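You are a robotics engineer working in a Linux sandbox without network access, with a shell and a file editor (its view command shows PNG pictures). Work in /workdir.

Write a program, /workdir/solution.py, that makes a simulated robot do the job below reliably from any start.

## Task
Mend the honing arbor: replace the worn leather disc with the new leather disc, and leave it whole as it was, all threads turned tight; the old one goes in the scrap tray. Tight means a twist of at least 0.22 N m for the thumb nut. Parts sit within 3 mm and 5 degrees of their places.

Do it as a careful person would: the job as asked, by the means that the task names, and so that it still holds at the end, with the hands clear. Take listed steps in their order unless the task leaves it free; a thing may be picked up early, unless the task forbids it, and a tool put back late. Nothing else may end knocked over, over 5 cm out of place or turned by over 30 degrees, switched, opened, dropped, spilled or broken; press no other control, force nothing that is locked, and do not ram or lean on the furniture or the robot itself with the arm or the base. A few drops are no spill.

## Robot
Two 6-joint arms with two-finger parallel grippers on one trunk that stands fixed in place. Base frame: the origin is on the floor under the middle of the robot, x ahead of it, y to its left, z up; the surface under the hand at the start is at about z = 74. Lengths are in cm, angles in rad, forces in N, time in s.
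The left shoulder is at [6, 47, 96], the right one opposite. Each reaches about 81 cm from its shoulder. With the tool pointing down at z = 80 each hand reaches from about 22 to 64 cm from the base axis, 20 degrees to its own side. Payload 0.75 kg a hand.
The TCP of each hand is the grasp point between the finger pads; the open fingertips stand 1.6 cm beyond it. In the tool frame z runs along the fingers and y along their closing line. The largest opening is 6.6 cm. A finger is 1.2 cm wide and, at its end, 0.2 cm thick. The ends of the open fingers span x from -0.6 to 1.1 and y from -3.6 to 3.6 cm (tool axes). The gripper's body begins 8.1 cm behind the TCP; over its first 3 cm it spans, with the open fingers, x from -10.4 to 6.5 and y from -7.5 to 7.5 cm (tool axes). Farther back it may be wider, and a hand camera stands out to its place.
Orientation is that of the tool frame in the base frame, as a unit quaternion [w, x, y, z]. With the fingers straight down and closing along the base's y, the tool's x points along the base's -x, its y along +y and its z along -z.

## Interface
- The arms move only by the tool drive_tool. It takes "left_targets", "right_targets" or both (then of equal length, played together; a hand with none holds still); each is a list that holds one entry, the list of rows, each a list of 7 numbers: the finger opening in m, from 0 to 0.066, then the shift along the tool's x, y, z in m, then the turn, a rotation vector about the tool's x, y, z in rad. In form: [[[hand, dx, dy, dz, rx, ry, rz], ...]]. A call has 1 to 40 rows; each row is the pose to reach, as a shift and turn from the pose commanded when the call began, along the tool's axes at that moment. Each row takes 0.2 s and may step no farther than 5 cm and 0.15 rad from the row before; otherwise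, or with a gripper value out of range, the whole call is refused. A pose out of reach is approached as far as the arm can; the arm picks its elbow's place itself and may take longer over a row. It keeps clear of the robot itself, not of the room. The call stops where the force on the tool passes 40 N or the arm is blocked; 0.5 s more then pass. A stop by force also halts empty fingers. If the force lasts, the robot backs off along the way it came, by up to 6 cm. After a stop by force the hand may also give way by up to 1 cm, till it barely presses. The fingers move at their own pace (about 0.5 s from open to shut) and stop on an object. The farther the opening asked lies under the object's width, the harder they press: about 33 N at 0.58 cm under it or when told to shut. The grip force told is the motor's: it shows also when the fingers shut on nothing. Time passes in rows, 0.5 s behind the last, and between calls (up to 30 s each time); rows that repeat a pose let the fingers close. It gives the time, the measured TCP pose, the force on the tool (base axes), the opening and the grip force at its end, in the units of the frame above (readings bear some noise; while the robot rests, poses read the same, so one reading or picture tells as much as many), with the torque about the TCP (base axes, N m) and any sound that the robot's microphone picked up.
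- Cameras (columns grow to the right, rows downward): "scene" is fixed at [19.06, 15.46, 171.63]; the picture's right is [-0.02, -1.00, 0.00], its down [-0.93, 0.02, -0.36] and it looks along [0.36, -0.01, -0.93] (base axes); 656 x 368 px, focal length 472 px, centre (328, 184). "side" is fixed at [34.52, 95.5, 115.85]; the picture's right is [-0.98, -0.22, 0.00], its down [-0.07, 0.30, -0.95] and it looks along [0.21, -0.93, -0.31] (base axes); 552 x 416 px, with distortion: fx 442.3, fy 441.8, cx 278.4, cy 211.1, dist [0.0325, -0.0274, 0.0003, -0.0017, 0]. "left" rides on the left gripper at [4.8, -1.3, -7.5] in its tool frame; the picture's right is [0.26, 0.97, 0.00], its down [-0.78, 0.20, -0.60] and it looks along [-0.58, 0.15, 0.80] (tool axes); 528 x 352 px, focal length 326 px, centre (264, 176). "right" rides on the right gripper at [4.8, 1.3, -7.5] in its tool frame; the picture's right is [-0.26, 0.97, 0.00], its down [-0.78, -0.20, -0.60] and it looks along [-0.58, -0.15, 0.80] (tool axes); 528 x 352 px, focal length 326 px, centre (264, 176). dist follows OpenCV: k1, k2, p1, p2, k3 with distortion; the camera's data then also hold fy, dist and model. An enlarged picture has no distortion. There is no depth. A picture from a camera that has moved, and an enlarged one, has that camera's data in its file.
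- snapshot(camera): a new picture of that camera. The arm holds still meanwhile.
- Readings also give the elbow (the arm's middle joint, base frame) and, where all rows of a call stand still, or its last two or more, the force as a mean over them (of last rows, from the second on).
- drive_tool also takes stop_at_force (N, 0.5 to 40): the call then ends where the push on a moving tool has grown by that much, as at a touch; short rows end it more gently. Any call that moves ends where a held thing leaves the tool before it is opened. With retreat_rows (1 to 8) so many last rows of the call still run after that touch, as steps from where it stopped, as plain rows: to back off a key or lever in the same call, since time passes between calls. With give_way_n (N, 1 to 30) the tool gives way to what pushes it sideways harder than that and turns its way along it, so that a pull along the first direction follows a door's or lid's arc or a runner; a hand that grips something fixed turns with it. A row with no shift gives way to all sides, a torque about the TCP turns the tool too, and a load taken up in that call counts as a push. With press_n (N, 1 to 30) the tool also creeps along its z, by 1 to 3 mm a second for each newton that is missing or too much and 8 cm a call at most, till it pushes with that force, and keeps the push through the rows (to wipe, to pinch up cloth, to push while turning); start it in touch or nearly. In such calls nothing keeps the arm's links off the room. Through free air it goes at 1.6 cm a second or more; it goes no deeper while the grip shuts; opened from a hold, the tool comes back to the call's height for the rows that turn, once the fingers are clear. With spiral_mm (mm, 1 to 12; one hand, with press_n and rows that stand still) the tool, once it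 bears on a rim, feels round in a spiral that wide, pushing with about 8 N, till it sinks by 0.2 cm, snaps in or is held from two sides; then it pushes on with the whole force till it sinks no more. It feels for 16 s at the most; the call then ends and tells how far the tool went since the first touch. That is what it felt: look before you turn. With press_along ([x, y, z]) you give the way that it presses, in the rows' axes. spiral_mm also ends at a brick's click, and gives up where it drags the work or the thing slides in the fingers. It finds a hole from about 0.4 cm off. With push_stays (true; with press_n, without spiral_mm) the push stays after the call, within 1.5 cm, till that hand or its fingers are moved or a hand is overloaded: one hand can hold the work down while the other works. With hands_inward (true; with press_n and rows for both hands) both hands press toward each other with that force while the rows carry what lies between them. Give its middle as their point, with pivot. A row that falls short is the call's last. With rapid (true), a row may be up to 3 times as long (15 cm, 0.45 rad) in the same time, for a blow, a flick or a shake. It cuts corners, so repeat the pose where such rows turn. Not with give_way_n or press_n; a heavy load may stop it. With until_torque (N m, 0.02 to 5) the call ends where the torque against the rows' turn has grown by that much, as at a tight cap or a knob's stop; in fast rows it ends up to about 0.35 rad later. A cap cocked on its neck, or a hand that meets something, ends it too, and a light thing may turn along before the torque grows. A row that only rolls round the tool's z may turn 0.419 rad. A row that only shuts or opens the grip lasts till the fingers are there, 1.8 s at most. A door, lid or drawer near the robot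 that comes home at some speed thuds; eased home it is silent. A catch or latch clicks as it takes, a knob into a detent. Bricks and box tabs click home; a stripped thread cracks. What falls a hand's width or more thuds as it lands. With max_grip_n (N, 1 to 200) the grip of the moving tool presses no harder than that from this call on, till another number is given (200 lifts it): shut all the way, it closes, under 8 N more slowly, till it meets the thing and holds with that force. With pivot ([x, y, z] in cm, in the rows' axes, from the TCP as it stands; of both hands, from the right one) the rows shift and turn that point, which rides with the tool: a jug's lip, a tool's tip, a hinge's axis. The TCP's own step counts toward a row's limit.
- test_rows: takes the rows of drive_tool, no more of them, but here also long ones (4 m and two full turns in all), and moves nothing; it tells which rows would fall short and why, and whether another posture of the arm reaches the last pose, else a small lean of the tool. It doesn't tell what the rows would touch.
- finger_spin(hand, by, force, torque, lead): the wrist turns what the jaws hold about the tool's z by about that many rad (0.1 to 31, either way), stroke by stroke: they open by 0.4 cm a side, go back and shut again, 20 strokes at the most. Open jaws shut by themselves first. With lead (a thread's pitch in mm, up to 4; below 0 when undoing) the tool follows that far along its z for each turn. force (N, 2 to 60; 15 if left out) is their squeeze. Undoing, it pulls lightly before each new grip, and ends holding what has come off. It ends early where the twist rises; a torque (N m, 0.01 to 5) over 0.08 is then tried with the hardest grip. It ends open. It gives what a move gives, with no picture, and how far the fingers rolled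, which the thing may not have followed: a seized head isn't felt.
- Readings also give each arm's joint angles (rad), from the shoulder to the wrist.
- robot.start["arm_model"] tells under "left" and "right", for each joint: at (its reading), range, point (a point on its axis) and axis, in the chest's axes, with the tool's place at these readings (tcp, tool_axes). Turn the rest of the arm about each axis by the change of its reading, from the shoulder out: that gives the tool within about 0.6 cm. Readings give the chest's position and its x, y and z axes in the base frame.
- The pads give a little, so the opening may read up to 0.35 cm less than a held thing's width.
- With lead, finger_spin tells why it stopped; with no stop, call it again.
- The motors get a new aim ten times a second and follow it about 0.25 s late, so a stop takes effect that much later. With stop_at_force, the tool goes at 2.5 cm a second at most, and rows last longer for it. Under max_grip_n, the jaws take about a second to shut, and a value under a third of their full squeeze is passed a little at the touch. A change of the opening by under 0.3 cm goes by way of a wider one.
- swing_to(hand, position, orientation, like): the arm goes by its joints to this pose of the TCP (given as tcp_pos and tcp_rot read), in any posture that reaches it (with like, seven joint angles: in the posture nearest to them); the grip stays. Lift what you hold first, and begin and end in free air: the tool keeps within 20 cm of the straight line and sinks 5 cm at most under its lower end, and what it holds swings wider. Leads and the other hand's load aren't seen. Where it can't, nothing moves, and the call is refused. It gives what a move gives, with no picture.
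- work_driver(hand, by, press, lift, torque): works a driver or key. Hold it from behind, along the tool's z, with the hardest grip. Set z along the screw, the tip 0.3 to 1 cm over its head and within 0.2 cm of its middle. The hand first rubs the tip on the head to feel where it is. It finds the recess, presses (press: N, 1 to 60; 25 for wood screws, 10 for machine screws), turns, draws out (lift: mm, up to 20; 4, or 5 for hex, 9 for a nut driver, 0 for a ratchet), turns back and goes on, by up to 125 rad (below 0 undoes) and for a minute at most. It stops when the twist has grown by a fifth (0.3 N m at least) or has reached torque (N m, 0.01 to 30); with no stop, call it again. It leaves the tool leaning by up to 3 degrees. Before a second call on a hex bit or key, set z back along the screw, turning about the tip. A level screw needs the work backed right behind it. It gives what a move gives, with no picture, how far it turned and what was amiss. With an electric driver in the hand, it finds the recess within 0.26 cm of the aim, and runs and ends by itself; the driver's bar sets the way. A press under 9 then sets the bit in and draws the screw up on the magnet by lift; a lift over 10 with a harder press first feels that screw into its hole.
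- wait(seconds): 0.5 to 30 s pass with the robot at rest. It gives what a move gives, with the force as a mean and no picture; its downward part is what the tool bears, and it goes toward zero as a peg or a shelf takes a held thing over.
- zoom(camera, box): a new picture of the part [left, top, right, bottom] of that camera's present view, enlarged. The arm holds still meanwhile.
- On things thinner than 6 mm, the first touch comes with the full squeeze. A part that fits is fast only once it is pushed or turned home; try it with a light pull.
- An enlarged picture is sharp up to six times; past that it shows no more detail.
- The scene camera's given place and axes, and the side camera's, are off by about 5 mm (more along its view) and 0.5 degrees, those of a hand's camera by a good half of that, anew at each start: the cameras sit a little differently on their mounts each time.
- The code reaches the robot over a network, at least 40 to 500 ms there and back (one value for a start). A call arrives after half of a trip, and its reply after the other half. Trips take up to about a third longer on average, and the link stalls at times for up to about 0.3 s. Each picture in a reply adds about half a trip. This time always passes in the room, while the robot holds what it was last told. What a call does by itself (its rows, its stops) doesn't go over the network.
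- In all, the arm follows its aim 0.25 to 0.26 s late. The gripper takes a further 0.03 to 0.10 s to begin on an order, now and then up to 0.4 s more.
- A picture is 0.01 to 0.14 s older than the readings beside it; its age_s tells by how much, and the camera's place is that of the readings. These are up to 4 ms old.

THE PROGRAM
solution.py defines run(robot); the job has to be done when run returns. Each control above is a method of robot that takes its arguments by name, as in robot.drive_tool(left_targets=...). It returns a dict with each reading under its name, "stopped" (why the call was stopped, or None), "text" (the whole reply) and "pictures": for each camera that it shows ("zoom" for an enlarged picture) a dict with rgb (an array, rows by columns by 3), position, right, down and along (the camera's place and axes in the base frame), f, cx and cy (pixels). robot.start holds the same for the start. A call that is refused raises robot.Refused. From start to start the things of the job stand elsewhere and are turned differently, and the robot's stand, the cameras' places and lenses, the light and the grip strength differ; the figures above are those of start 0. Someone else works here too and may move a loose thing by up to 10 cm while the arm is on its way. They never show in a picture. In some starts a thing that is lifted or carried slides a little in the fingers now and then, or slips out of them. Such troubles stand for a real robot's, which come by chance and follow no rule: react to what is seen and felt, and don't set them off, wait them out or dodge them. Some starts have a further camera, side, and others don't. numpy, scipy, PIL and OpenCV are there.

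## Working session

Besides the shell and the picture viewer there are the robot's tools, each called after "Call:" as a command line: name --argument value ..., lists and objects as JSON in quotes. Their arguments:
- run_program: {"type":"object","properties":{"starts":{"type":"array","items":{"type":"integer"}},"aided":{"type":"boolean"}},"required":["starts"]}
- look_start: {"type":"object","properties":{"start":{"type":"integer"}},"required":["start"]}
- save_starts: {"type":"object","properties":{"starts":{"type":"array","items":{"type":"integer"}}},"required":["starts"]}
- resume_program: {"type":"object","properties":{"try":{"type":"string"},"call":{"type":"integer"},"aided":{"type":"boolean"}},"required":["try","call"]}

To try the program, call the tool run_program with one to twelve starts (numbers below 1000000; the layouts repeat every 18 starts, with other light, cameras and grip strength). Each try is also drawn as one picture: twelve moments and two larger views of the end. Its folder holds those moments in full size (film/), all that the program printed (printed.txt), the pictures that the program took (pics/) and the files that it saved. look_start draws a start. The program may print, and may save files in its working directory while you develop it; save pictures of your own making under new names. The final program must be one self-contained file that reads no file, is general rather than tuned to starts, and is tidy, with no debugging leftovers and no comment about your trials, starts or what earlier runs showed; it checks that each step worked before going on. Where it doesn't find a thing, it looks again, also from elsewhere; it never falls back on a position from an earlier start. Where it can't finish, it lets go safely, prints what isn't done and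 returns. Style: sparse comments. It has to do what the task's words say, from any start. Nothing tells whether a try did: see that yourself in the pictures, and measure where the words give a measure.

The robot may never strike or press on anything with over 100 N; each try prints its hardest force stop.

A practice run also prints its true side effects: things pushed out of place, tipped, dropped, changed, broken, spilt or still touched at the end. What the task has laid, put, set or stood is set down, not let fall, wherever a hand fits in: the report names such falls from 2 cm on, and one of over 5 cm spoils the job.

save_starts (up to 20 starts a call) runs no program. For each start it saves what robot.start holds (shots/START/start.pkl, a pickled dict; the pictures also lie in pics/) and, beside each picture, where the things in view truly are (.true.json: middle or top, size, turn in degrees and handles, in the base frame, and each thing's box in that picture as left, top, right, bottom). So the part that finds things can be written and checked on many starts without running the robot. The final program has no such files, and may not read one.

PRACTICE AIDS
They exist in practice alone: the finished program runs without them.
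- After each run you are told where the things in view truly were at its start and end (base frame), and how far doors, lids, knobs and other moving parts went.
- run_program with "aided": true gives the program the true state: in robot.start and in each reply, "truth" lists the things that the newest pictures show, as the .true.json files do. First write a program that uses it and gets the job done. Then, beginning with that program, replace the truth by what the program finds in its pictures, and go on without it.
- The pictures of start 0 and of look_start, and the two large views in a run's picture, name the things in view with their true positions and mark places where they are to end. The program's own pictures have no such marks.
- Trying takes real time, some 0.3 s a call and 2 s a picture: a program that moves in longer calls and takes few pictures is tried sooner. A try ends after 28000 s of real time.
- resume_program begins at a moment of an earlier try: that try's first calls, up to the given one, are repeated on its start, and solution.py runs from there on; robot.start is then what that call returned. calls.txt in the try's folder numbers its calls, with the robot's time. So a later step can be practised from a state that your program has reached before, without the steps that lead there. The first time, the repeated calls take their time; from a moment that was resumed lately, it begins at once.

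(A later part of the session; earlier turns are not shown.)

```bash
cd /workdir && cat src/e_job.py | head -420
```

```text
# ---- The job

class Job:
    CRUISE = TABLE + 20.5
    STROKE = 2.9
    BESIDE = -0.3, 8.0, 19.5
    # Corners of the hand in its own frame: fingers, rail, camera and the block behind.
    HAND = np.array([[x, side * y, z] for side in (-1, 0, 1) for x, y, z in (
        (2.5, 5, -5), (-2.5, 5, -5), (3, 7.5, -7), (-3, 7.5, -7), (7, 2, -6.5), (-7, 4.5, -10),
        (-11, 4.5, -9), (-12.5, 4.5, -12), (3, 4, -14))] + [[0.25, 3.6, 0], [0.25, -3.6, 0]], float)

    def __init__(self, robot):
        self.robot = robot
        self.arms = [Arm(robot, "left"), Arm(robot, "right")]
        self.stack = [WORN, FELT, FLANGE, NUT]
        self.places = {}
        self.overviews = []
        self.side_bias = np.zeros(3)
        self.undone = 0.0

    def steps(self):
        return ([("find the things", self.survey, ())]
                + [(f"take off the {part.name}", self.take_off, (part,)) for part in (NUT, FLANGE, FELT, WORN)]
                + [(f"put on the {part.name}", self.put_on, (part,)) for part in (NEW, FELT, FLANGE, NUT)]
                + [("tighten the thumb nut", self.tighten, ()), ("lay the worn disc in the scrap tray", self.scrap, ())])

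    def mend(self):
        steps = self.steps()
        for i, (_, step, arguments) in enumerate(steps):
            if not self.attempt(step, *arguments):
                print("Not done:", "; ".join(name for name, _, _ in steps[i:]))
                break
        for arm in self.arms:
            self.attempt(self.withdraw, arm)

    def attempt(self, step, *arguments):
        for _ in range(4):
            try:
                step(*arguments)
                return True
            except (Trouble, self.robot.Refused) as trouble:
                print("Trouble:", trouble)
                for arm in self.arms:
                    if arm.part and arm.width < 0.5:
                        self.places[arm.part], arm.part = upright(flat(arm.position) + UP * TABLE), None
        return False

    # -- Going about

    def travel(self, arm, pose):
        start = arm.pose
        corners = [end.shifted(UP * (self.CRUISE - end.p[2])) for end in (start, pose) if end.p[2] < self.CRUISE - 2]
        near = norm(flat(pose.p - start.p)) < 3 and norm(rotation_vector(pose.R @ start.R.T)) < 0.4
        arm.move(*([] if near else corners), pose)

    def lookout(self, arm, bearing, distance=25.0):
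        return arm.over(flat(arm.shoulder) + rotation(UP * -bearing * arm.side) @ [distance, 0, TABLE + 29])

    def withdraw(self, arm):
        if arm.part:
            self.park(arm)
        if arm.opening == 0:
            arm.grip(arm.width + 1.2)
        rest = self.lookout(arm, 0.3)
        if norm(arm.position - rest.p) > 3:
            self.travel(arm, rest)

    def other(self, arm):
        return self.arms[arm is self.arms[0]]

    def nearest_arm(self, thing):
        return min(self.arms, key=lambda arm: norm(self.places[thing].p - arm.shoulder))

    def clearance(self, tool):
        """The least distance between the hand and the arbor."""
        points = tool.apply(self.HAND) - self.places[ARBOR].p
        return np.maximum(norm(points[:, :2]) - REEDED.radius, points[:, 2] - ARBOR.height).min()

    def off_trunk(self, tool):
        return tool.shifted([max(TRUNK + 2 - tool.apply(self.HAND)[:, 0].min(), 0), 0, 0])

    def finger_room(self, tool, part):
        """The least distance between the open fingertips and the other things on the table."""
        tips, gaps = tool.apply(self.HAND[-2:]), [np.inf]
        for thing, place in self.places.items():
            points = np.abs(place.inverse().apply(tips)[:, :2])
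            if thing is TRAY:
                gaps += list(np.abs((points - [7.8, 6.3]).max(axis=1)))
            elif thing not in (part, ARBOR, *self.stack):
                gaps += list(norm(points) - thing.radius)
        return min(gaps)

    def doubt(self, tool):
        """The share of the hand that is not in space seen to be empty."""
        points = tool.apply(self.HAND)
        return 1 - np.any([view.looks_flat(points) for view in self.overviews], axis=0).mean()

    # -- Looking

    def model(self, thing):
        return {ARBOR: arbor_model(self.stack), TRAY: tray_model}.get(thing) or part_model(thing)

    def scene(self):
        return View(self.robot.snapshot(camera="scene")["pictures"]["scene"])

    def sights(self, arm):
        yield arm.view()
        yield self.scene()
        for bearing, distance in ((0.7, 25), (0.2, 25), (1.1, 30), (0.3, 42), (0.9, 45), (0.6, 50), (-0.3, 30), (0.6, 15)):
            self.travel(arm, self.lookout(arm, bearing, distance))
            yield arm.view()
            if bearing < 0.25:
                yield self.scene()

    def find(self, thing, arm, inspect):
        """Inspect a thing where it was last seen; if it is not there, wherever it seems to be."""
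        def guesses():
            yield self.places.get(thing)
            for view in self.sights(arm):
                yield view.search(thing, self.model(thing))

        for guess in guesses():
            seen = guess and inspect(guess)
            if seen:
                self.places[thing] = seen
                return seen
        raise Trouble(f"the {thing.name} is not to be found")

    def survey(self):
        for arm in self.arms:
            arm.view()
            arm.swing(arm.joints_for(self.lookout(arm, 0.8 if arm is self.arm else 0.3), arm.q))
        self.find(ARBOR, self.arm, lambda guess: guess)
        self.arm = self.nearest_arm(ARBOR)
        self.find(ARBOR, self.arm, self.level_on_arbor)
        self.overviews = []
        for bearing in (1.2, 0.85, 0.45):
            self.travel(self.arm, self.lookout(self.arm, bearing))
            self.overviews.append(self.arm.view())
        self.overviews.append(self.scene())
        for thing in (NEW, TRAY):
            seen = best(view.search(thing, self.model(thing)) for view in self.overviews)
            if seen:
                self.places[thing] = seen

    def see_arbor(self, guess, back, aside, height, shift):
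        """Look at the arbor from a place given relative to it."""
        arm = self.arm
        out = arm.outward(guess.p)
        p = guess.p - back * out + aside * arm.side * np.cross(out, UP) + height * UP
        self.travel(arm, Pose(p, self.over_arbor(guess).R))
        view = arm.view()
        return view, view.locate(ARBOR, self.model(ARBOR), guess, shift, 0.02 if arm.levelled else 0.08)

    def level_on_arbor(self, guess):
        for _ in range(2):
            view, seen = self.see_arbor(upright(flat(guess.p) + UP * TABLE), 9, 0, 22, 3)
            if not seen:
                return None
            guess = self.arm.level(view, seen)
        return guess

    def arbor_from_side(self, guess):
        """A held part hides much of the arbor, so its height is then taken as known."""
        height = self.places[ARBOR].p[2] - self.side_bias[2]
        for _ in range(3):
            guess = Pose(flat(guess.p) + UP * height, guess.R)
            _, seen = self.see_arbor(guess, *self.BESIDE, [1.5, 1.5, 0.01 if self.arm.part else 1.5])
            if not seen:
                return None
            moved, guess = norm(flat(seen.p - guess.p)), righted(seen)
            if moved < 1:
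                return guess.shifted(self.side_bias)

    def arbor_from_above(self, guess):
        _, seen = self.see_arbor(guess, 0.5, 0, 18.7, 0.7)
        return seen and righted(seen)

    def over_arbor(self, arbor):
        return self.arm.within_reach(self.arm.over(arbor.p + UP * 18), 0.3)

    def is_seated(self, part):
        """Look whether the part is the top one on the spindle, and keep the stack up to date."""
        arm, below = self.arm, [other for other in self.stack if other.seat < part.seat]
        if arm.opening < OPEN:
            arm.grip(OPEN)
        self.stack = below + [part]
        view, arbor = self.see_arbor(self.places[ARBOR], *self.BESIDE, 1.5)
        if not arbor:
            self.stack = below
            arbor = self.find(ARBOR, arm, self.arbor_from_side)
            view = arm.view()
        seat = arbor @ upright(UP * part.seat)
        rises = np.array([0, 0.5, 1]) * THREAD if part is NUT else [0]
        seen = best(view.locate(part, part_model(part), seat.shifted(UP * rise), [0.02, 0.02, 0.3], 0.02) for rise in rises)
        play = 0.3 + THREAD * (part is NUT)
        seated = bool(seen) and seen.score > 0.55 and norm(flat(seen.p - seat.p)) < 0.4 and -0.4 < seen.p[2] - seat.p[2] < play
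        self.stack = below + [part] if seated else below
        self.places[ARBOR] = righted(arbor).shifted(self.side_bias)
        if seated and part is NUT and abs(seen.p[2] - seat.p[2] - self.nut_rise()) > 0.3:
            self.undone = THREAD_TURN * np.clip((seen.p[2] - seat.p[2]) / THREAD, 0, 1)
        return seated

    # -- Handling

    def grasp_pose(self, arm, part, place, lean=0.0, yaw=0.0):
        R = arm.over(place.p, lean, yaw, place.axis).R
        tips = place.apply(UP * (part.grip - TIP[2] + 0.5 * abs(np.sin(lean))))
        return Pose(tips - R @ TIP + 0.3 * (R[:, 2] + place.axis), R)

    def arbor_lean(self):
        return angle(self.over_arbor(self.places[ARBOR]).axis, -UP)

    def choose_grasp(self, arm, part, place, wanted_lean):
        def cost(choice):
            lean, yaw = choice
            tool = self.grasp_pose(arm, part, place, lean, yaw)
            nearest, _, lowest = tool.apply(self.HAND[:-2]).min(axis=0)
            gap = min(self.clearance(tool), lowest - TABLE, nearest - TRUNK, self.finger_room(tool, part) + 0.7)
            return (10 * max(0.5 - arm.spare_reach(tool), 0) + 5 * max(2 - gap, 0)
                    + 5 * self.doubt(tool) + 1.6 * abs(lean - wanted_lean) ** 0.5 + 0.5 * abs(yaw))

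        leans = wanted_lean + np.array([0, 0.15, 0.3, 0.45, 0.6, -0.2, -0.4, -0.6])
        return min(((lean, yaw) for lean in leans[leans < 0.75] for yaw in np.arange(-2.5, 2.6, 0.5)), key=cost)

    def close_on(self, arm, part, place):
        arm.grip(0, max_grip_n=200)
        if not arm.grips(part):
            arm.grip(OPEN)
            raise Trouble(f"the fingers missed the {part.name}")
        arm.part, arm.hold = part, arm.pose.inverse() @ place
        arm.hold.p[1] -= arm.hold.apply(UP * part.height / 2)[1]

    def pick_up(self, arm, part, wanted_lean=0.0):
        """Lift a part that lies loose."""
        choice = None

        def inspect(guess):
            nonlocal choice
            for _ in range(4):
                if self.too_far(arm, guess):
                    self.places[part] = guess
                    raise Trouble(f"the {part.name} lies too far off for the {arm.name} hand")
                choice = self.choose_grasp(arm, part, guess, wanted_lean)
                self.travel(arm, self.off_trunk(self.grasp_pose(arm, part, guess, *choice) @ upright([2.5, 0, -5])))
                view = arm.view()
                seen = view.locate(part, part_model(part), guess, 2, 0.25)
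                if seen and not arm.levelled and angle(seen.axis, UP) < 0.15:
                    seen = arm.level(view, seen)
                if seen and angle(seen.axis, UP) < 0.08:
                    seen = righted(seen, part.height)
                if not seen or (norm(seen.p - guess.p) < 1 and angle(seen.axis, guess.axis) < 0.1):
                    return seen
                guess = seen

        if arm.opening < OPEN:
            arm.grip(OPEN)
        place = self.find(part, arm, inspect)
        grasp = self.grasp_pose(arm, part, place, *choice)
        arm.move(grasp.shifted(place.axis * 2.2), grasp, speed=4)
        arm.trim(grasp.apply(TIP), across=0.2, height=0.2)
        if not arm.view().locate(part, part_model(part), place, 0.4, 0.1):
            raise Trouble(f"the {part.name} is not between the fingers")
        self.close_on(arm, part, place)
        arm.move(arm.pose.shifted(UP * 3), speed=8)
        arm.view()

    def fetch(self, arm, part, wanted_lean=0.0):
        """Pick a part up; the other hand brings it nearer if it lies too far off."""
        helper = self.other(arm)
        if part not in self.places:
            self.find(part, arm, lambda guess: guess)
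        if helper.part is None and self.too_far(arm, self.places[part]):
            self.withdraw(arm)
            self.pick_up(helper, part)
        self.withdraw(helper)
        self.pick_up(arm, part, wanted_lean)

    def too_far(self, arm, place):
        own, other = (norm(flat(place.p - each.shoulder)) for each in (arm, self.other(arm)))
        return own > max(66, other + 2)

    def holding_at(self, arm, p):
        """The tool's pose that has the held part upright, its underside at p."""
        R = arm.over(p).R
        R = aligning(R @ arm.hold.axis, UP) @ R
        R = arm.within_reach(Pose(p - R @ arm.hold.p, R)).R
        return Pose(p - R @ arm.hold.p, R)

    def let_go(self, arm):
        self.places[arm.part], arm.part = righted(arm.held, 0), None
        arm.grip(OPEN)

    def set_down(self, arm, p):
        part = arm.part
        arm.move(self.holding_at(arm, p + UP), self.holding_at(arm, p - UP * 0.5), speed=4)
        if arm.held.p[2] > p[2] + 1.6:
            raise Trouble(f"something is in the way of the {part.name}")
        self.let_go(arm)
        clear = arm.pose.shifted(UP * 4)
        arm.move(clear, self.off_trunk(clear @ upright([2.5, 0, -1])), speed=10)
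        seen = arm.view().locate(part, part_model(part), self.places[part], 1, 0.1)
        self.places[part] = seen or self.places[part]

    def free_spots(self, arm):
        """Places for the held part, the best first. A part for the other hand goes where both reach it."""
        goal = np.array([34, 24 * arm.side * (arm is self.arm and arm.part is not WORN), TABLE])
        spots = table_grid(1.5)
        distance = norm(flat(spots - arm.shoulder))
        spots = spots[(spots[:, 0] > 25) & (norm(flat(spots)) > 30) & (distance > 28) & (distance < 58)]
        for thing, place in self.places.items():
            if thing is not arm.part and thing not in self.stack:
                spots = spots[norm(flat(spots - place.p)) > thing.radius + 5.5]

        def cost(spot):
            tool, patch = self.holding_at(arm, spot), spot + np.vstack([circle(16) * 5.5, circle(8) * 3])
            bare = np.any([view.bare(patch) for view in self.overviews], axis=0)
            return (norm(spot - goal) + 2 * max(31 - spot[0], 0) + 50 * (not bare.all()) - 50 * bare.mean()
                    + 60 * self.doubt(tool) + 50 * max(4 - self.clearance(tool), 0))

        return sorted(spots, key=cost)

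    def park(self, arm):
        """Set the held part down on a free piece of the table."""
        taken = []
        for spot in self.free_spots(arm)[:100]:
            if all(norm(spot - other) > 6 for other in taken):
                self.travel(arm, self.holding_at(arm, spot + UP * 5))
                view, points = arm.view(), spot + np.vstack([circle(24) * r for r in (2, 3.5, 5)])
                if view.bare(points).sum() >= view.shows(view.pixels(points)).sum() - 3:
                    return self.set_down(arm, spot)
                taken.append(spot)
        raise Trouble(f"there is no free place for the {arm.part.name}")

    # -- At the spindle

    def reach_round(self, part):
        """Bring the open fingers round the top part on the spindle; gives its seat and the hand's place for that."""
        arm = self.arm
        from_side = self.places[ARBOR].p - self.side_bias
        arbor = self.find(ARBOR, arm, self.arbor_from_above)
        if norm(arbor.p - from_side) < 0.7:
            self.side_bias = arbor.p - from_side
        seat = arbor @ upright(UP * part.seat)
        grasp = home = self.grasp_pose(arm, part, seat, self.arbor_lean())
        if part is NUT:
            R = arm.within_reach(arm.over(seat.p + UP * 3), 0.15).R
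            home = Pose(seat.p + UP * 1.1 - R[:, 2] * (part.grip - 1.1), R)
            grasp, arm.opening = home.shifted(UP * self.nut_rise()), 4.8
        arm.move(grasp.shifted(UP * (part.height + 0.3)), grasp, speed=4)
        arm.trim(grasp.apply(TIP), across=0.1)
        return seat, home.p

    def take_off(self, part):
        arm = self.arm
        if arm.part is None:
            if not self.is_seated(part):
                self.fetch(arm, part)
            elif part is NUT:
                self.unscrew()
            else:
                self.close_on(arm, part, self.reach_round(part)[0])
        to_top = self.places[ARBOR].apply(UP * SPINDLE_TOP) - arm.held.p
        if norm(to_top[:2]) < 1.5 and to_top[2] > -0.8:
            arm.move(arm.pose.shifted(UP * (to_top[2] + 1.5)), speed=4)
        self.stack = [other for other in self.stack if other is not part]
        arm.view()
        self.park(arm)

    def wind_back(self, angle, station):
        self.arm.roll_to(angle, opening=4.8)
        self.arm.trim(station + UP * 0.85 * self.nut_rise(), np.zeros(3), across=0.15, height=0.25)

    def shut_on_nut(self):
        arm = self.arm
        arm.grip(0, max_grip_n=200)
        if not arm.grips(NUT):
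            arm.grip(OPEN)
            raise Trouble("the fingers missed the thumb nut")

    def turn_nut(self, angle, step=0.41, **options):
        """Roll the wrist to that angle with the nut in the fingers; true if the twist ended it."""
        arm, before = self.arm, self.arm.roll
        stopped = arm.roll_to(angle, step, **options)
        self.undone += before - arm.roll
        if stopped and "torque" not in stopped:
            arm.grip(OPEN)
            raise Trouble(f"turning the nut {stopped}")
        return bool(stopped)

    def nut_rise(self):
        return THREAD * np.clip(self.undone / THREAD_TURN, 0, 1)

    def unscrew(self):
        """Undo the nut stroke by stroke, and end with it in the fingers."""
        arm = self.arm
        seat, station = self.reach_round(NUT)
        while self.undone < 2 * THREAD_TURN:
            self.shut_on_nut()
            if self.undone + arm.roll > THREAD_TURN + 1:
                self.turn_nut(0)
                before = arm.pose
                arm.rise(1.0, free=False)
                if arm.position[2] - before.p[2] > 0.4:
                    arm.part, arm.hold = NUT, before.inverse() @ seat.shifted(UP * THREAD)
                    return
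            self.turn_nut(-self.STROKE)
            self.wind_back(self.STROKE, station)
        raise Trouble("the thumb nut does not come off")

    def holds_well(self):
        """Whether the part is deep enough in the fingers, and at an angle at which it can go on the spindle."""
        arm = self.arm
        top = arm.hold.apply(UP * arm.part.height)
        tool = self.holding_at(arm, self.places[ARBOR].apply(UP * SPINDLE_TOP))
        return (top[2] < TIP[2] - 0.6 and abs(top[0] - TIP[0]) < 0.8
                and angle(tool.axis, -UP) < 0.35 and angle((tool @ arm.hold).axis, UP) < 0.06)

    def put_on(self, part):
```

```bash
cd /workdir && sed -n 420,560p src/e_job.py; cat dev/wrap.py
```

```text
    def put_on(self, part):
        arm = self.arm
        if arm.part is None:
            if part in self.places and norm(flat(self.places[part].p - self.places[ARBOR].p)) < 5 and self.is_seated(part):
                return
            self.fetch(arm, part, self.arbor_lean())
        for _ in range(4):
            if self.holds_well():
                arbor = self.find(ARBOR, arm, self.arbor_from_side)
                if self.holds_well() and self.thread_on(arbor.apply(UP * SPINDLE_TOP) + 0.12 * arm.outward(arbor.p)):
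                    break
            self.park(arm)
            self.pick_up(arm, part, self.arbor_lean())
        else:
            raise Trouble(f"the {part.name} does not stay put in the fingers")
        if part is NUT:
            self.undone = THREAD_TURN
        else:
            seat = arbor.p[2] + part.seat
            arm.move(arm.pose.shifted(UP * (seat - 0.3 - arm.held.p[2])), speed=3)
            note("seat", arm.held.p[2] - seat)
            if arm.held.p[2] > seat + 1:
                raise Trouble(f"the {part.name} sticks on the spindle")
        self.let_go(arm)
        if not self.is_seated(part):
            raise Trouble(f"the {part.name} is not in its place")

    def dip(self, aim, below):
        """Lower the held part at the aim, till it rests or is below that height; gives where it got to."""
        arm = self.arm
        for _ in range(3):
            hover = self.holding_at(arm, aim + UP * 0.6)
            if angle(hover.axis, arm.pose.axis) > 0.08:
                arm.move(hover, speed=3)
            lever, hold = arm.leverage(arm.hold.p)[:, 1], arm.hold
            arm.trim(aim + 0.5 * lever / lever[2], hold.p, across=0.04, height=0.2)
            arm.view()
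            note("hover", arm.held.p - aim, ps(arm.hold)); tr(arm.part, ARBOR)
            if not self.holds_well():
                return None
            if norm(arm.hold.p - hold.p) < 0.06:
                break
        for push in (0.35, 0.75):
            arm.rise(below - push - arm.held.p[2], free=False)
            note("dip", arm.held.p - aim)
            if arm.held.p[2] < below:
                break
        return arm.held.p

    def thread_on(self, top):
        """Get the held part's bore over the spindle's tip; false if the part needs a new grip first."""
        arm = self.arm
        arm.move(self.holding_at(arm, top + UP * 2), self.holding_at(arm, top + UP * 0.6), speed=6)
        sunk = top[2] - 0.65
        if arm.part is NUT:
            # The nut sinks only a little, so first feel the height at which it rests on the tip.
            reached = self.dip(top + 0.55 * flat(arm.pose.R[:, 1]), sunk)
            if reached is None:
                return False
            top = flat(top) + UP * reached[2]
            sunk = top[2] - 0.3
            arm.rise(0.6)
        offsets = np.vstack([np.zeros(3)] + [circle(6 * i) * 0.08 * i for i in range(1, 8)])
        odds = 1 / (1 + (norm(offsets) / 0.2) ** 2) ** 2
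        for _ in range(16):
            reached = self.dip(top + offsets[odds.argmax()], sunk)
            if reached is None or reached[2] < sunk:
                return reached is not None
            odds[odds.argmax()] *= 0.7
            odds *= 1 - 0.9 * np.exp(-(norm(flat(top + offsets - reached)) / 0.16) ** 4)
            arm.rise(0.6)
        raise Trouble(f"the {arm.part.name} does not go over the spindle")

    def tighten(self):
        arm = self.arm
        if NUT not in self.stack:
            self.put_on(NUT)
        _, station = self.reach_round(NUT)
        tight = False
        for _ in range(10):
            self.shut_on_nut()
            free_run = min(arm.roll + self.undone - 2, self.STROKE)
            bears = free_run > arm.roll and self.turn_nut(free_run, until_torque=0.15)
            if not bears and free_run < self.STROKE:
                bears = self.turn_nut(self.STROKE, 0.15, until_torque=0.15)
            note("stroke", self.undone, arm.twist, arm.width, arm.position - station); tr(NUT, ARBOR)
            if bears:
                if arm.roll > self.STROKE - 0.8:
                    self.wind_back(0, station)
                    self.shut_on_nut()
                tight = self.snug()
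                if tight:
                    break
            self.wind_back(-self.STROKE, station)
        if not self.is_seated(NUT) or not tight or self.nut_rise() > 0.3:
            raise Trouble("the thumb nut is not down and tight")

    def snug(self):
        """Turn on in small steps till the twist passes the one asked for, with a margin for the wrist's friction."""
        arm = self.arm
        for _ in range(16):
            self.turn_nut(arm.roll_sense * arm.aim[5] + 0.05)
            note("final", arm.roll, arm.twist, arm.width); tr(NUT, ARBOR)
            if arm.twist > TIGHT + 0.18:
                break
        return arm.twist > TIGHT + 0.08

    # -- The scrap

    def tray_from_side(self, arm, guess):
        guess, out = Pose(flat(guess.p) + UP * TABLE, guess.R), arm.outward(guess.p)
        p = guess.p - 12 * out + 18 * arm.side * np.cross(out, UP) * bool(arm.part) + UP * 25
        self.travel(arm, self.off_trunk(Pose(p, arm.over(guess.p).R)))
        seen = arm.view().locate(TRAY, tray_model, guess, [3, 3, 0.15], 0.015)
        return righted(seen, TRAY.height) if seen and seen.score > 0.7 else None

    def scrap(self):
        if TRAY not in self.places:
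            self.find(TRAY, self.other(self.arm), lambda guess: guess)
        arm = self.nearest_arm(TRAY)
        if arm.part is None:
            self.fetch(arm, WORN, min(angle(arm.within_reach(arm.over(self.places[TRAY].p + UP * 4), 1).axis, -UP), 0.6))
        tray = self.find(TRAY, arm, partial(self.tray_from_side, arm))
        floor = flat(tray.apply(UP * TRAY.height)) + UP * (TABLE + 0.4)
        self.travel(arm, self.holding_at(arm, floor + UP * 7))
        if arm.view().bare(tray.apply(circle(32) * [6.5, 5, 0] + UP * TRAY.height)).sum() > 1:
            raise Trouble("the scrap tray is not under the hand")
        self.set_down(arm, floor)
        tray = self.find(TRAY, arm, partial(self.tray_from_side, arm))
        disc = arm.view().locate(WORN, part_model(WORN), tray.shifted(UP * 0.4), 3, 0.05)
        if not disc or np.any(np.abs(tray.inverse().apply(disc.p)) > [5.5, 4, 2]):
            raise Trouble("the worn disc is not seen in the tray")


def run(robot):
    Job(robot).mend()


import pickle as _pickle, time as _time, traceback as _tb
class _Log:
    def __init__(s, robot):
        s._r = robot; s.start = robot.start; s.Refused = robot.Refused; s.log = []; s.truth = {}; s.notes = []; s.t = 0; s.lines = []; s._upd(robot.start)
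    def _upd(s, r):
        for t in r.get('truth', []):
            if 'centre' in t: s.truth[t['name']] = t
        s.t = r.get('time', s.t)
    def __getattr__(s, name):
        def call(**k):
            if s.t > _LIMIT: raise SystemError('time limit')
            r = getattr(s._r, name)(**k); s._upd(r); s.log.append((name, k, dict(r, pictures={c: {a: b for a, b in p.items() if a != 'rgb'} for c, p in r['pictures'].items()})))
            if r['stopped']: note('STOP', name, r['stopped'])
            snd = [l for l in r['text'].split('\n') if 'sound' in l.lower() or 'microph' in l.lower()]
            if snd: note('SOUND', snd)
            return r
        return call
_L = None; _LIMIT = 800
def note(*a):
    _L.lines.append(f'[{len(_L.log)} {_L.t:.0f}s] ' + ' '.join(f'{x:.3f}' if isinstance(x, float) else str(x) for x in a))
_print = print
def print(*a):
    note('PRINT', *a); _print(f'[{len(_L.log)}]', ' '.join(map(str, a))[:110])
_NAMES = {'arbor': 'arbor foot', 'new leather disc': 'leather disc'}
def tr(*things):
    names = [_NAMES.get(t.name, t.name) for t in things]
    _L.lines[-1] += ' | true ' + ' '.join(f"{_L.truth[n]['centre']} y{_L.truth[n]['yaw']:.0f} t{_L.truth[n]['tilt']}" for n in names if n in _L.truth)
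def ps(p): return p and f'{np.round(p.p,2)} tilt {np.round(np.degrees(p.axis[:2]),1)} s {p.score:.2f}'
def _hook(cls, name, after=None, before=None):
    f = getattr(cls, name)
    def g(self, *a, **k):
        if before: before(self, *a, **k)
        r = f(self, *a, **k)
        if after: after(self, r, *a, **k)
        return r
    setattr(cls, name, g)
def _seen(tag):
    def f(v, r, thing, model, *a):
        pose = r or (a[0] if a else None)
        if pose:
            uv = v.outline(model, pose)[1]
            _L.notes.append(dict(kind=tag, n=v.n, thing=thing.name, ok=bool(r), p=pose.p, R=pose.R, score=pose.score, uv=uv[v.shows(uv)].astype(np.float32),
                                 cam=(v.camera.p, v.camera.R), clear=np.packbits(v.clear), guess=a and (a[0].p, a[0].R, *a[1:]), stack=[t.name for t in _L.job.stack]))
        note(tag, thing.name, ps(r), *(['mid', np.round(r.apply(UP * (SPINDLE_TOP if thing is ARBOR else thing.height / 2)), 2)] if r else [])); tr(thing)
    return f
_hook(View, '__init__', lambda v, r, p: setattr(v, 'n', len(_L.log)))
_hook(View, 'locate', _seen('locate')); _hook(View, 'search', _seen('search'))
_hook(Job, '__init__', lambda j, r, robot: setattr(_L, 'job', j))
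_hook(Arm, 'move', lambda s, r, *p, **k: note('  move', s.name[0], np.round(p[-1].p, 1), 'err', np.round(s.position - p[-1].p, 2), 'lean', round(np.degrees(angle(s.pose.axis, -UP)))))
def _nb(s, step, free=True): s._q0 = s.q.copy()
_hook(Arm, 'nudge', lambda s, r, step, free=True: note('  nudge', np.round(step[[1,3,4]] * 1000, 1), 'got', np.round((s.q - s._q0)[:5] * 1000, 1), 'lags', np.round(s.lags[:, [1,3,4]].T.ravel() * 1000)), _nb)
_hook(Arm, 'trim', lambda s, r, goal, point=TIP, **k: note('  trim', np.round(s.pose.apply(point) - goal, 2)))
_hook(Arm, 'grip', lambda s, r, o, **k: note('  grip', float(o), s.width))
_hook(Arm, 'level', lambda s, r, *a: note('  skew', np.degrees(rotation_vector(s.skew)), 'mount', s.mount.p - s.given_mount.p, s.mount.score))
_hook(Job, 'choose_grasp', lambda s, r, *a: note('  grasp', np.array(r)))
for _n in ('survey', 'take_off', 'put_on', 'tighten', 'scrap', 'withdraw', 'park', 'pick_up', 'set_down', 'thread_on'):
    _hook(Job, _n, None, lambda s, *a, _n=_n: note('==', _n, *[x.name for x in a if hasattr(x, 'name')]))
_run = run
def run(robot):
    global _L
    _L = _Log(robot); t0 = _time.time(); np.set_printoptions(suppress=True, precision=2, linewidth=200)
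    try: _run(_L)
    except Exception: note(_tb.format_exc()); _print(_tb.format_exc()[-300:])
    finally:
        _pickle.dump((robot.start, _L.log), open('log.pkl', 'wb')); _pickle.dump(_L.notes, open('notes.pkl', 'wb'))
        open('notes.txt', 'w').write('\n'.join(' '.join(l.split()).replace('[ ', '[') if '\n' not in l else l for l in _L.lines) + '\n')
        _print('real', round(_time.time() - t0), 'cpu', round(_time.process_time()), 'sim', _L.t)
```

```bash
cd /workdir && cat src/d_arm.py
```

```text
# ---- Arms

class Arm:
    JOINTS = [0, 1, 3, 4, 5, 6]
    STRETCH = 59.6
    SLACK = np.array([0.5, 1.5, 1.0, 0.7, 0.7, 2.0]) / 1000
    # A joint comes to rest behind its aim, by about this much going down and going up.
    LAGS = np.array([[-2, -40, -13, -2.5, -3, -4], [2, -5, 0, 2.5, 4, 4]]) / 1000

    def __init__(self, robot, name):
        self.robot, self.name, self.side = robot, name, 1 if name == "left" else -1
        start = robot.start
        model = start["arm_model"][name]
        self.zero, self.limits, self.axes, self.points = (
            np.array(model[key])[self.JOINTS] for key in ("at", "range", "axis", "point"))
        self.points += start["chest position"]
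        self.axes = unit(self.axes)
        self.shoulder = self.points[1]
        u, _, v = np.linalg.svd(np.array(model["tool_axes"]).T)
        self.home = Pose(np.array(start[name + "_tcp_pos"]), u @ v)
        self.hand_length = norm(self.points[4] - self.home.p)
        self.roll_sense = np.sign(self.axes[5] @ self.home.axis)
        self.skew, self.levelled = np.eye(3), False
        self.opening, self.part, self.hold = OPEN, None, None
        self.take_in(start)
        self.lags = self.LAGS.copy()
        self.aim, self.astray = self.resting_aim(self.q), True

        self.given_mount = Pose(np.array([4.82, -1.275 * self.side, -7.49]), rotation(UP * -0.2588 * self.side)
                                @ rotation([0, -0.6394, 0]) @ rotation(UP * np.pi / 2))
        self.mount = Pose(self.given_mount.p, self.given_mount.R)
        self.camera_bias = self.home.p - (View(start["pictures"][name]).camera @ self.given_mount.inverse()).p

    def take_in(self, reply):
        self.position = np.array(reply[self.name + "_tcp_pos"])
        self.width = reply[self.name + "_gripper_width"]
        self.moment = np.array(reply[self.name + "_moment"])
        q = np.array(reply[self.name + "_joint angles"])[self.JOINTS]
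        pose, jacobian = self.forward(q)
        j = jacobian[:3]
        self.q = q + j.T @ np.linalg.solve(j @ j.T + 10 * np.eye(3), self.position - pose.p)

    def forward(self, q):
        link, axes, points = upright([0, 0, 0]), [], []
        for axis, point, turn in zip(self.axes, self.points, q - self.zero):
            axes.append(link.R @ axis)
            points.append(link.apply(point))
            R = rotation(axis * turn)
            link = link @ Pose(point - R @ point, R)
        tool = link @ self.home
        return tool, np.vstack([np.cross(axes, tool.p - np.array(points)).T, np.array(axes).T])

    def joints_for(self, pose, q):
        R = self.skew_at(pose.p).T @ pose.R
        for _ in range(30):
            now, jacobian = self.forward(q)
            error = np.r_[pose.p - now.p, rotation_vector(R @ now.R.T)]
            if norm(error) < 1e-4:
                break
            step = np.linalg.lstsq(jacobian, error, rcond=1e-6)[0]
            q = q + step * min(1, 0.3 / np.abs(step).max())
            q[2] = max(q[2], 0.27)
        if norm(error[:3]) > 1 or np.any(q < self.limits[:, 0]) or np.any(q > self.limits[:, 1]):
            raise Trouble(f"a pose is out of the {self.name} arm's reach")
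        return q

    def skew_at(self, p):
        """Turns the tool's axes as they are read into the true ones."""
        swivel = rotation(UP * heading(p - self.shoulder))
        return swivel @ self.skew @ swivel.T

    def level(self, view, seen):
        """Correct the skew by a thing that stands upright; gives its corrected pose."""
        turn, swivel = aligning(seen.axis, UP), rotation(UP * heading(view.tool.p - self.shoulder))
        self.skew, self.levelled = swivel.T @ turn @ swivel @ self.skew, True
        return Pose(view.tool.p + turn @ (seen.p - view.tool.p), turn @ seen.R)

    @property
    def pose(self):
        return Pose(self.position, self.skew_at(self.position) @ self.forward(self.q)[0].R)

    @property
    def held(self):
        return self.pose @ self.hold

    @property
    def roll(self):
        return self.roll_sense * self.q[5]

    @property
    def twist(self):
        return -self.moment @ self.forward(self.q)[0].axis

    def outward(self, p):
        return unit(flat(p - self.shoulder))

    def yaw(self, pose):
        """The hand's heading, counted so that no turn between two of them passes the wrist's end stop."""
        bearing = heading(pose.p - self.shoulder)
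        return bearing + wrap(heading(np.cross(pose.R[:, 1], UP)) - bearing)

    def spare_reach(self, pose):
        wrist = pose.p - self.hand_length * (self.skew_at(pose.p).T @ pose.axis)
        return self.STRETCH - norm(wrist - self.shoulder)

    def over(self, p, lean=0.0, yaw=0.0, axis=UP):
        """The tool pointing down an axis, its camera toward the shoulder, leaning about the closing line."""
        R = aligning(UP, axis) @ rotation(UP * (heading(p - self.shoulder) + yaw))
        return Pose(np.array(p, float), R @ rotation([0, -lean, 0]) @ DOWN)

    def within_reach(self, pose, spare=0.0):
        for _ in range(8):
            lean = np.clip((spare - self.spare_reach(pose)) / self.hand_length, 0, 0.12)
            pose = Pose(pose.p, rotation(np.cross(self.outward(pose.p), UP) * lean) @ pose.R)
        return pose

    def drive(self, rows, aim, **options):
        """Rows are opening, shift and turn; aim is where they end, in joint angles."""
        rows = [[float(x) for x in (*np.array(row[:4]) / 100, *row[4:])] for row in rows]
        reply = self.robot.drive_tool(**{self.name + "_targets": [rows]}, **options)
        self.take_in(reply)
        self.aim = self.q if reply["stopped"] else aim
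        self.astray |= bool(reply["stopped"]) or "out of reach" in reply["text"]
        return reply["stopped"]

    def follow(self, aims):
        path = [self.aim]
        for aim in aims:
            step = self.forward(path[-1])[0].inverse() @ self.forward(aim)[0]
            n = int(max(norm(step.p) / 4.7, norm(rotation_vector(step.R)) / 0.14)) + 1
            path += list(np.linspace(path[-1], aim, n + 1)[1:])
        for first in range(1, len(path), 40):
            batch, origin = path[first:first + 40], self.forward(self.aim)[0].inverse()
            steps = [origin @ self.forward(aim)[0] for aim in batch]
            stopped = self.drive([[self.opening, *step.p, *rotation_vector(step.R)] for step in steps], batch[-1])
            if stopped:
                raise Trouble(f"the {self.name} arm {stopped}")

    def load(self, q):
        """The shoulder's lag grows with the arm's outreach."""
        return np.array([1, 0.35 + 0.65 * (np.sin(q[1] + 0.2) + np.sin(q[1] + q[2])) / 1.7, 1, 1, 1, 1])

    def leading_aim(self, q, way):
        return q + np.where(way > 0, self.lags[1], self.lags[0]) * self.load(q)

    def resting_aim(self, q):
        return q + self.lags.mean(axis=0) * self.load(q)

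    def swing(self, aim):
        """Rows count from the commanded pose, which only a swing makes exactly known."""
        pose = self.forward(aim)[0]
        x, y, z, w = Rotation.from_matrix(pose.R).as_quat().tolist()
        with suppress(self.robot.Refused):
            self.take_in(self.robot.swing_to(hand=self.name, position=pose.p.tolist(), orientation=[w, x, y, z],
                                             like=np.insert(aim, 2, 0).tolist()))
            self.aim, self.astray = aim, False

    def regain_aim(self):
        if self.astray:
            self.swing(self.resting_aim(self.q))

    def move(self, *poses, speed=20.0):
        """Go through the poses in straight lines, leading each joint by its lag."""
        self.regain_aim()
        path, last = [], self.pose
        for pose in poses:
            spin = UP * (self.yaw(pose) - self.yaw(last))
            turn = rotation_vector(rotation(-spin) @ pose.R @ last.R.T)
            n = int(max(norm(pose.p - last.p) / (0.2 * speed), norm(turn + spin) / 0.11)) + 1
            shares = np.arange(1, n + 1) / n
            if pose is poses[-1] and speed > 4:
                shares = np.r_[shares[:-1], 1 - 0.4 / n, 1 - 0.1 / n, 1]
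            path += [Pose(last.p + (pose.p - last.p) * s, rotation(spin * s) @ rotation(turn * s) @ last.R) for s in shares]
            last = pose
        q, reached, aims, way = self.q, self.q, [], np.zeros(6)
        for pose in path:
            q = self.joints_for(self.within_reach(pose), q)
            moves = np.abs(q - reached) > np.where((q - reached) * way > 0, 0, self.SLACK)
            way, reached = np.where(moves, np.sign(q - reached), way), np.where(moves, q, reached)
            aims.append(np.where(way, self.leading_aim(reached, way), self.resting_aim(reached)))
        self.follow(aims + aims[-1:] * 2 + [self.resting_aim(q)])

    def nudge(self, step, free=True):
        """Turn single joints a little; friction holds the others."""
        self.regain_aim()
        goal, moves = self.q + step, np.abs(step) > self.SLACK
        lead = np.where(moves, self.leading_aim(goal, step), self.aim)
        ramp = [lead - moves * step * s for s in np.linspace(1, 0, int(np.abs(step).max() / 0.008) + 2)[1:]]
        self.follow(ramp + [lead] * 2 + [np.where(moves, self.resting_aim(goal), self.aim)])
        for i in np.flatnonzero(moves & free):
            self.lags[int(step[i] > 0), i] += 0.6 * np.clip(goal[i] - self.q[i], -0.008, 0.008)
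        leeway = np.array([0, 0.015, 0, 0.006, 0.006, 0])
        self.lags = np.clip(self.lags, self.LAGS - leeway, self.LAGS + leeway)

    def leverage(self, point):
        """How each joint shifts a point that rides with the tool."""
        jacobian = self.forward(self.q)[1]
        return jacobian[:3] + np.cross(jacobian[3:].T, self.pose.R @ point).T

    def trim(self, goal, point=TIP, across=0.08, height=0.15):
        """Bring a point of the tool to the goal, by shoulder and wrist alone if it is near."""
        R = self.pose.R
        for _ in range(8):
            error = goal - self.pose.apply(point)
            wrong = np.array([abs(error[2]) > height] + [norm(error[:2]) > across] * 2)
            if not wrong.any():
                return
            if norm(error[:2]) > 0.6 or abs(error[2]) > 1.2:
                self.move(Pose(goal - R @ point, R), speed=3)
                continue
            joints, step = np.array([1, 3, 4])[wrong], np.zeros(6)
            step[joints] = np.linalg.lstsq(self.leverage(point)[:, joints], error, rcond=None)[0]
            self.nudge(step)
        if norm(goal - self.pose.apply(point)) > 0.7:
            self.astray, self.lags = True, self.LAGS.copy()
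            raise Trouble(f"the {self.name} hand does not get to its place")

    def rise(self, by, free=True):
        self.nudge(np.eye(6)[1] * by / self.leverage(TIP)[2, 1], free)

    def roll_to(self, angle, step=0.41, opening=None, **options):
        by = angle - self.roll_sense * self.aim[5]
        turns = np.linspace(0, by, min(int(abs(by) / step), 37) + 2)
        if opening is None:
            turns = turns[1:]
        else:
            self.opening = opening
        rows = [[self.opening, 0, 0, 0, 0, 0, turn] for turn in turns]
        return self.drive(rows, np.r_[self.aim[:5], self.roll_sense * angle], **options)

    def grip(self, opening, **options):
        self.opening = min(opening, OPEN)
        self.drive([[self.opening] + [0.0] * 6] * 2, self.aim, **options)

    def view(self):
        """A picture of the hand's camera, placed where the camera truly is."""
        view = View(self.robot.snapshot(camera=self.name)["pictures"][self.name])
        tool = (view.camera @ self.given_mount.inverse()).shifted(self.camera_bias)
        view.tool = Pose(tool.p, self.skew_at(tool.p) @ tool.R)
        if self.mount.score < 0.95 and self.width > OPEN - 0.2:
            self.find_mount(view)
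        view.camera = view.tool @ self.mount
        for side in (-1, 1):
            lines = finger_lines(self.width, side)[::2]
            view.cover(view.tool.apply(np.array([start + s * way for start, way, _ in lines for s in (0, 7)])))
        if self.part:
            self.check_hold(view)
        return view

    def find_mount(self, view):
        view, fingers = copy(view), finger_model(self.width)
        view.camera = self.given_mount
        guess = view.slide(fingers, upright([0, 0, 0]), 1.0)
        seen = view.fit(fingers, guess, [0.4] * 3 + [0.005] * 3, (16, 12, 8, 5, 3, 2))
        if seen.score > max(self.mount.score, 0.7):
            self.mount = seen.inverse() @ self.given_mount
            self.mount.score = seen.score

    def grips(self, part):
        return self.opening == 0 and -0.7 < self.width - 2 * part.radius < 0.12

    def check_hold(self, view):
        """Measure how the held part sits in the fingers, and leave it out of the view."""
        part, model, guess = self.part, part_model(self.part), view.tool @ self.hold
        if self.width < 0.5:
            raise Trouble(f"the {part.name} has left the fingers")
        seen = view.locate(part, model, guess, 0.2, 0.06)
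        if seen is None or seen.score < 0.75:
            seen = best([seen, view.locate(part, model, guess, 0.7, 0.25)])
        if seen:
            self.hold = view.tool.inverse() @ seen
        self.hold.score = seen.score if seen else 0
        view.cover((view.tool @ self.hold).apply(np.vstack([circle(24) * part.radius + UP * z for z in (0, part.height)])))
```

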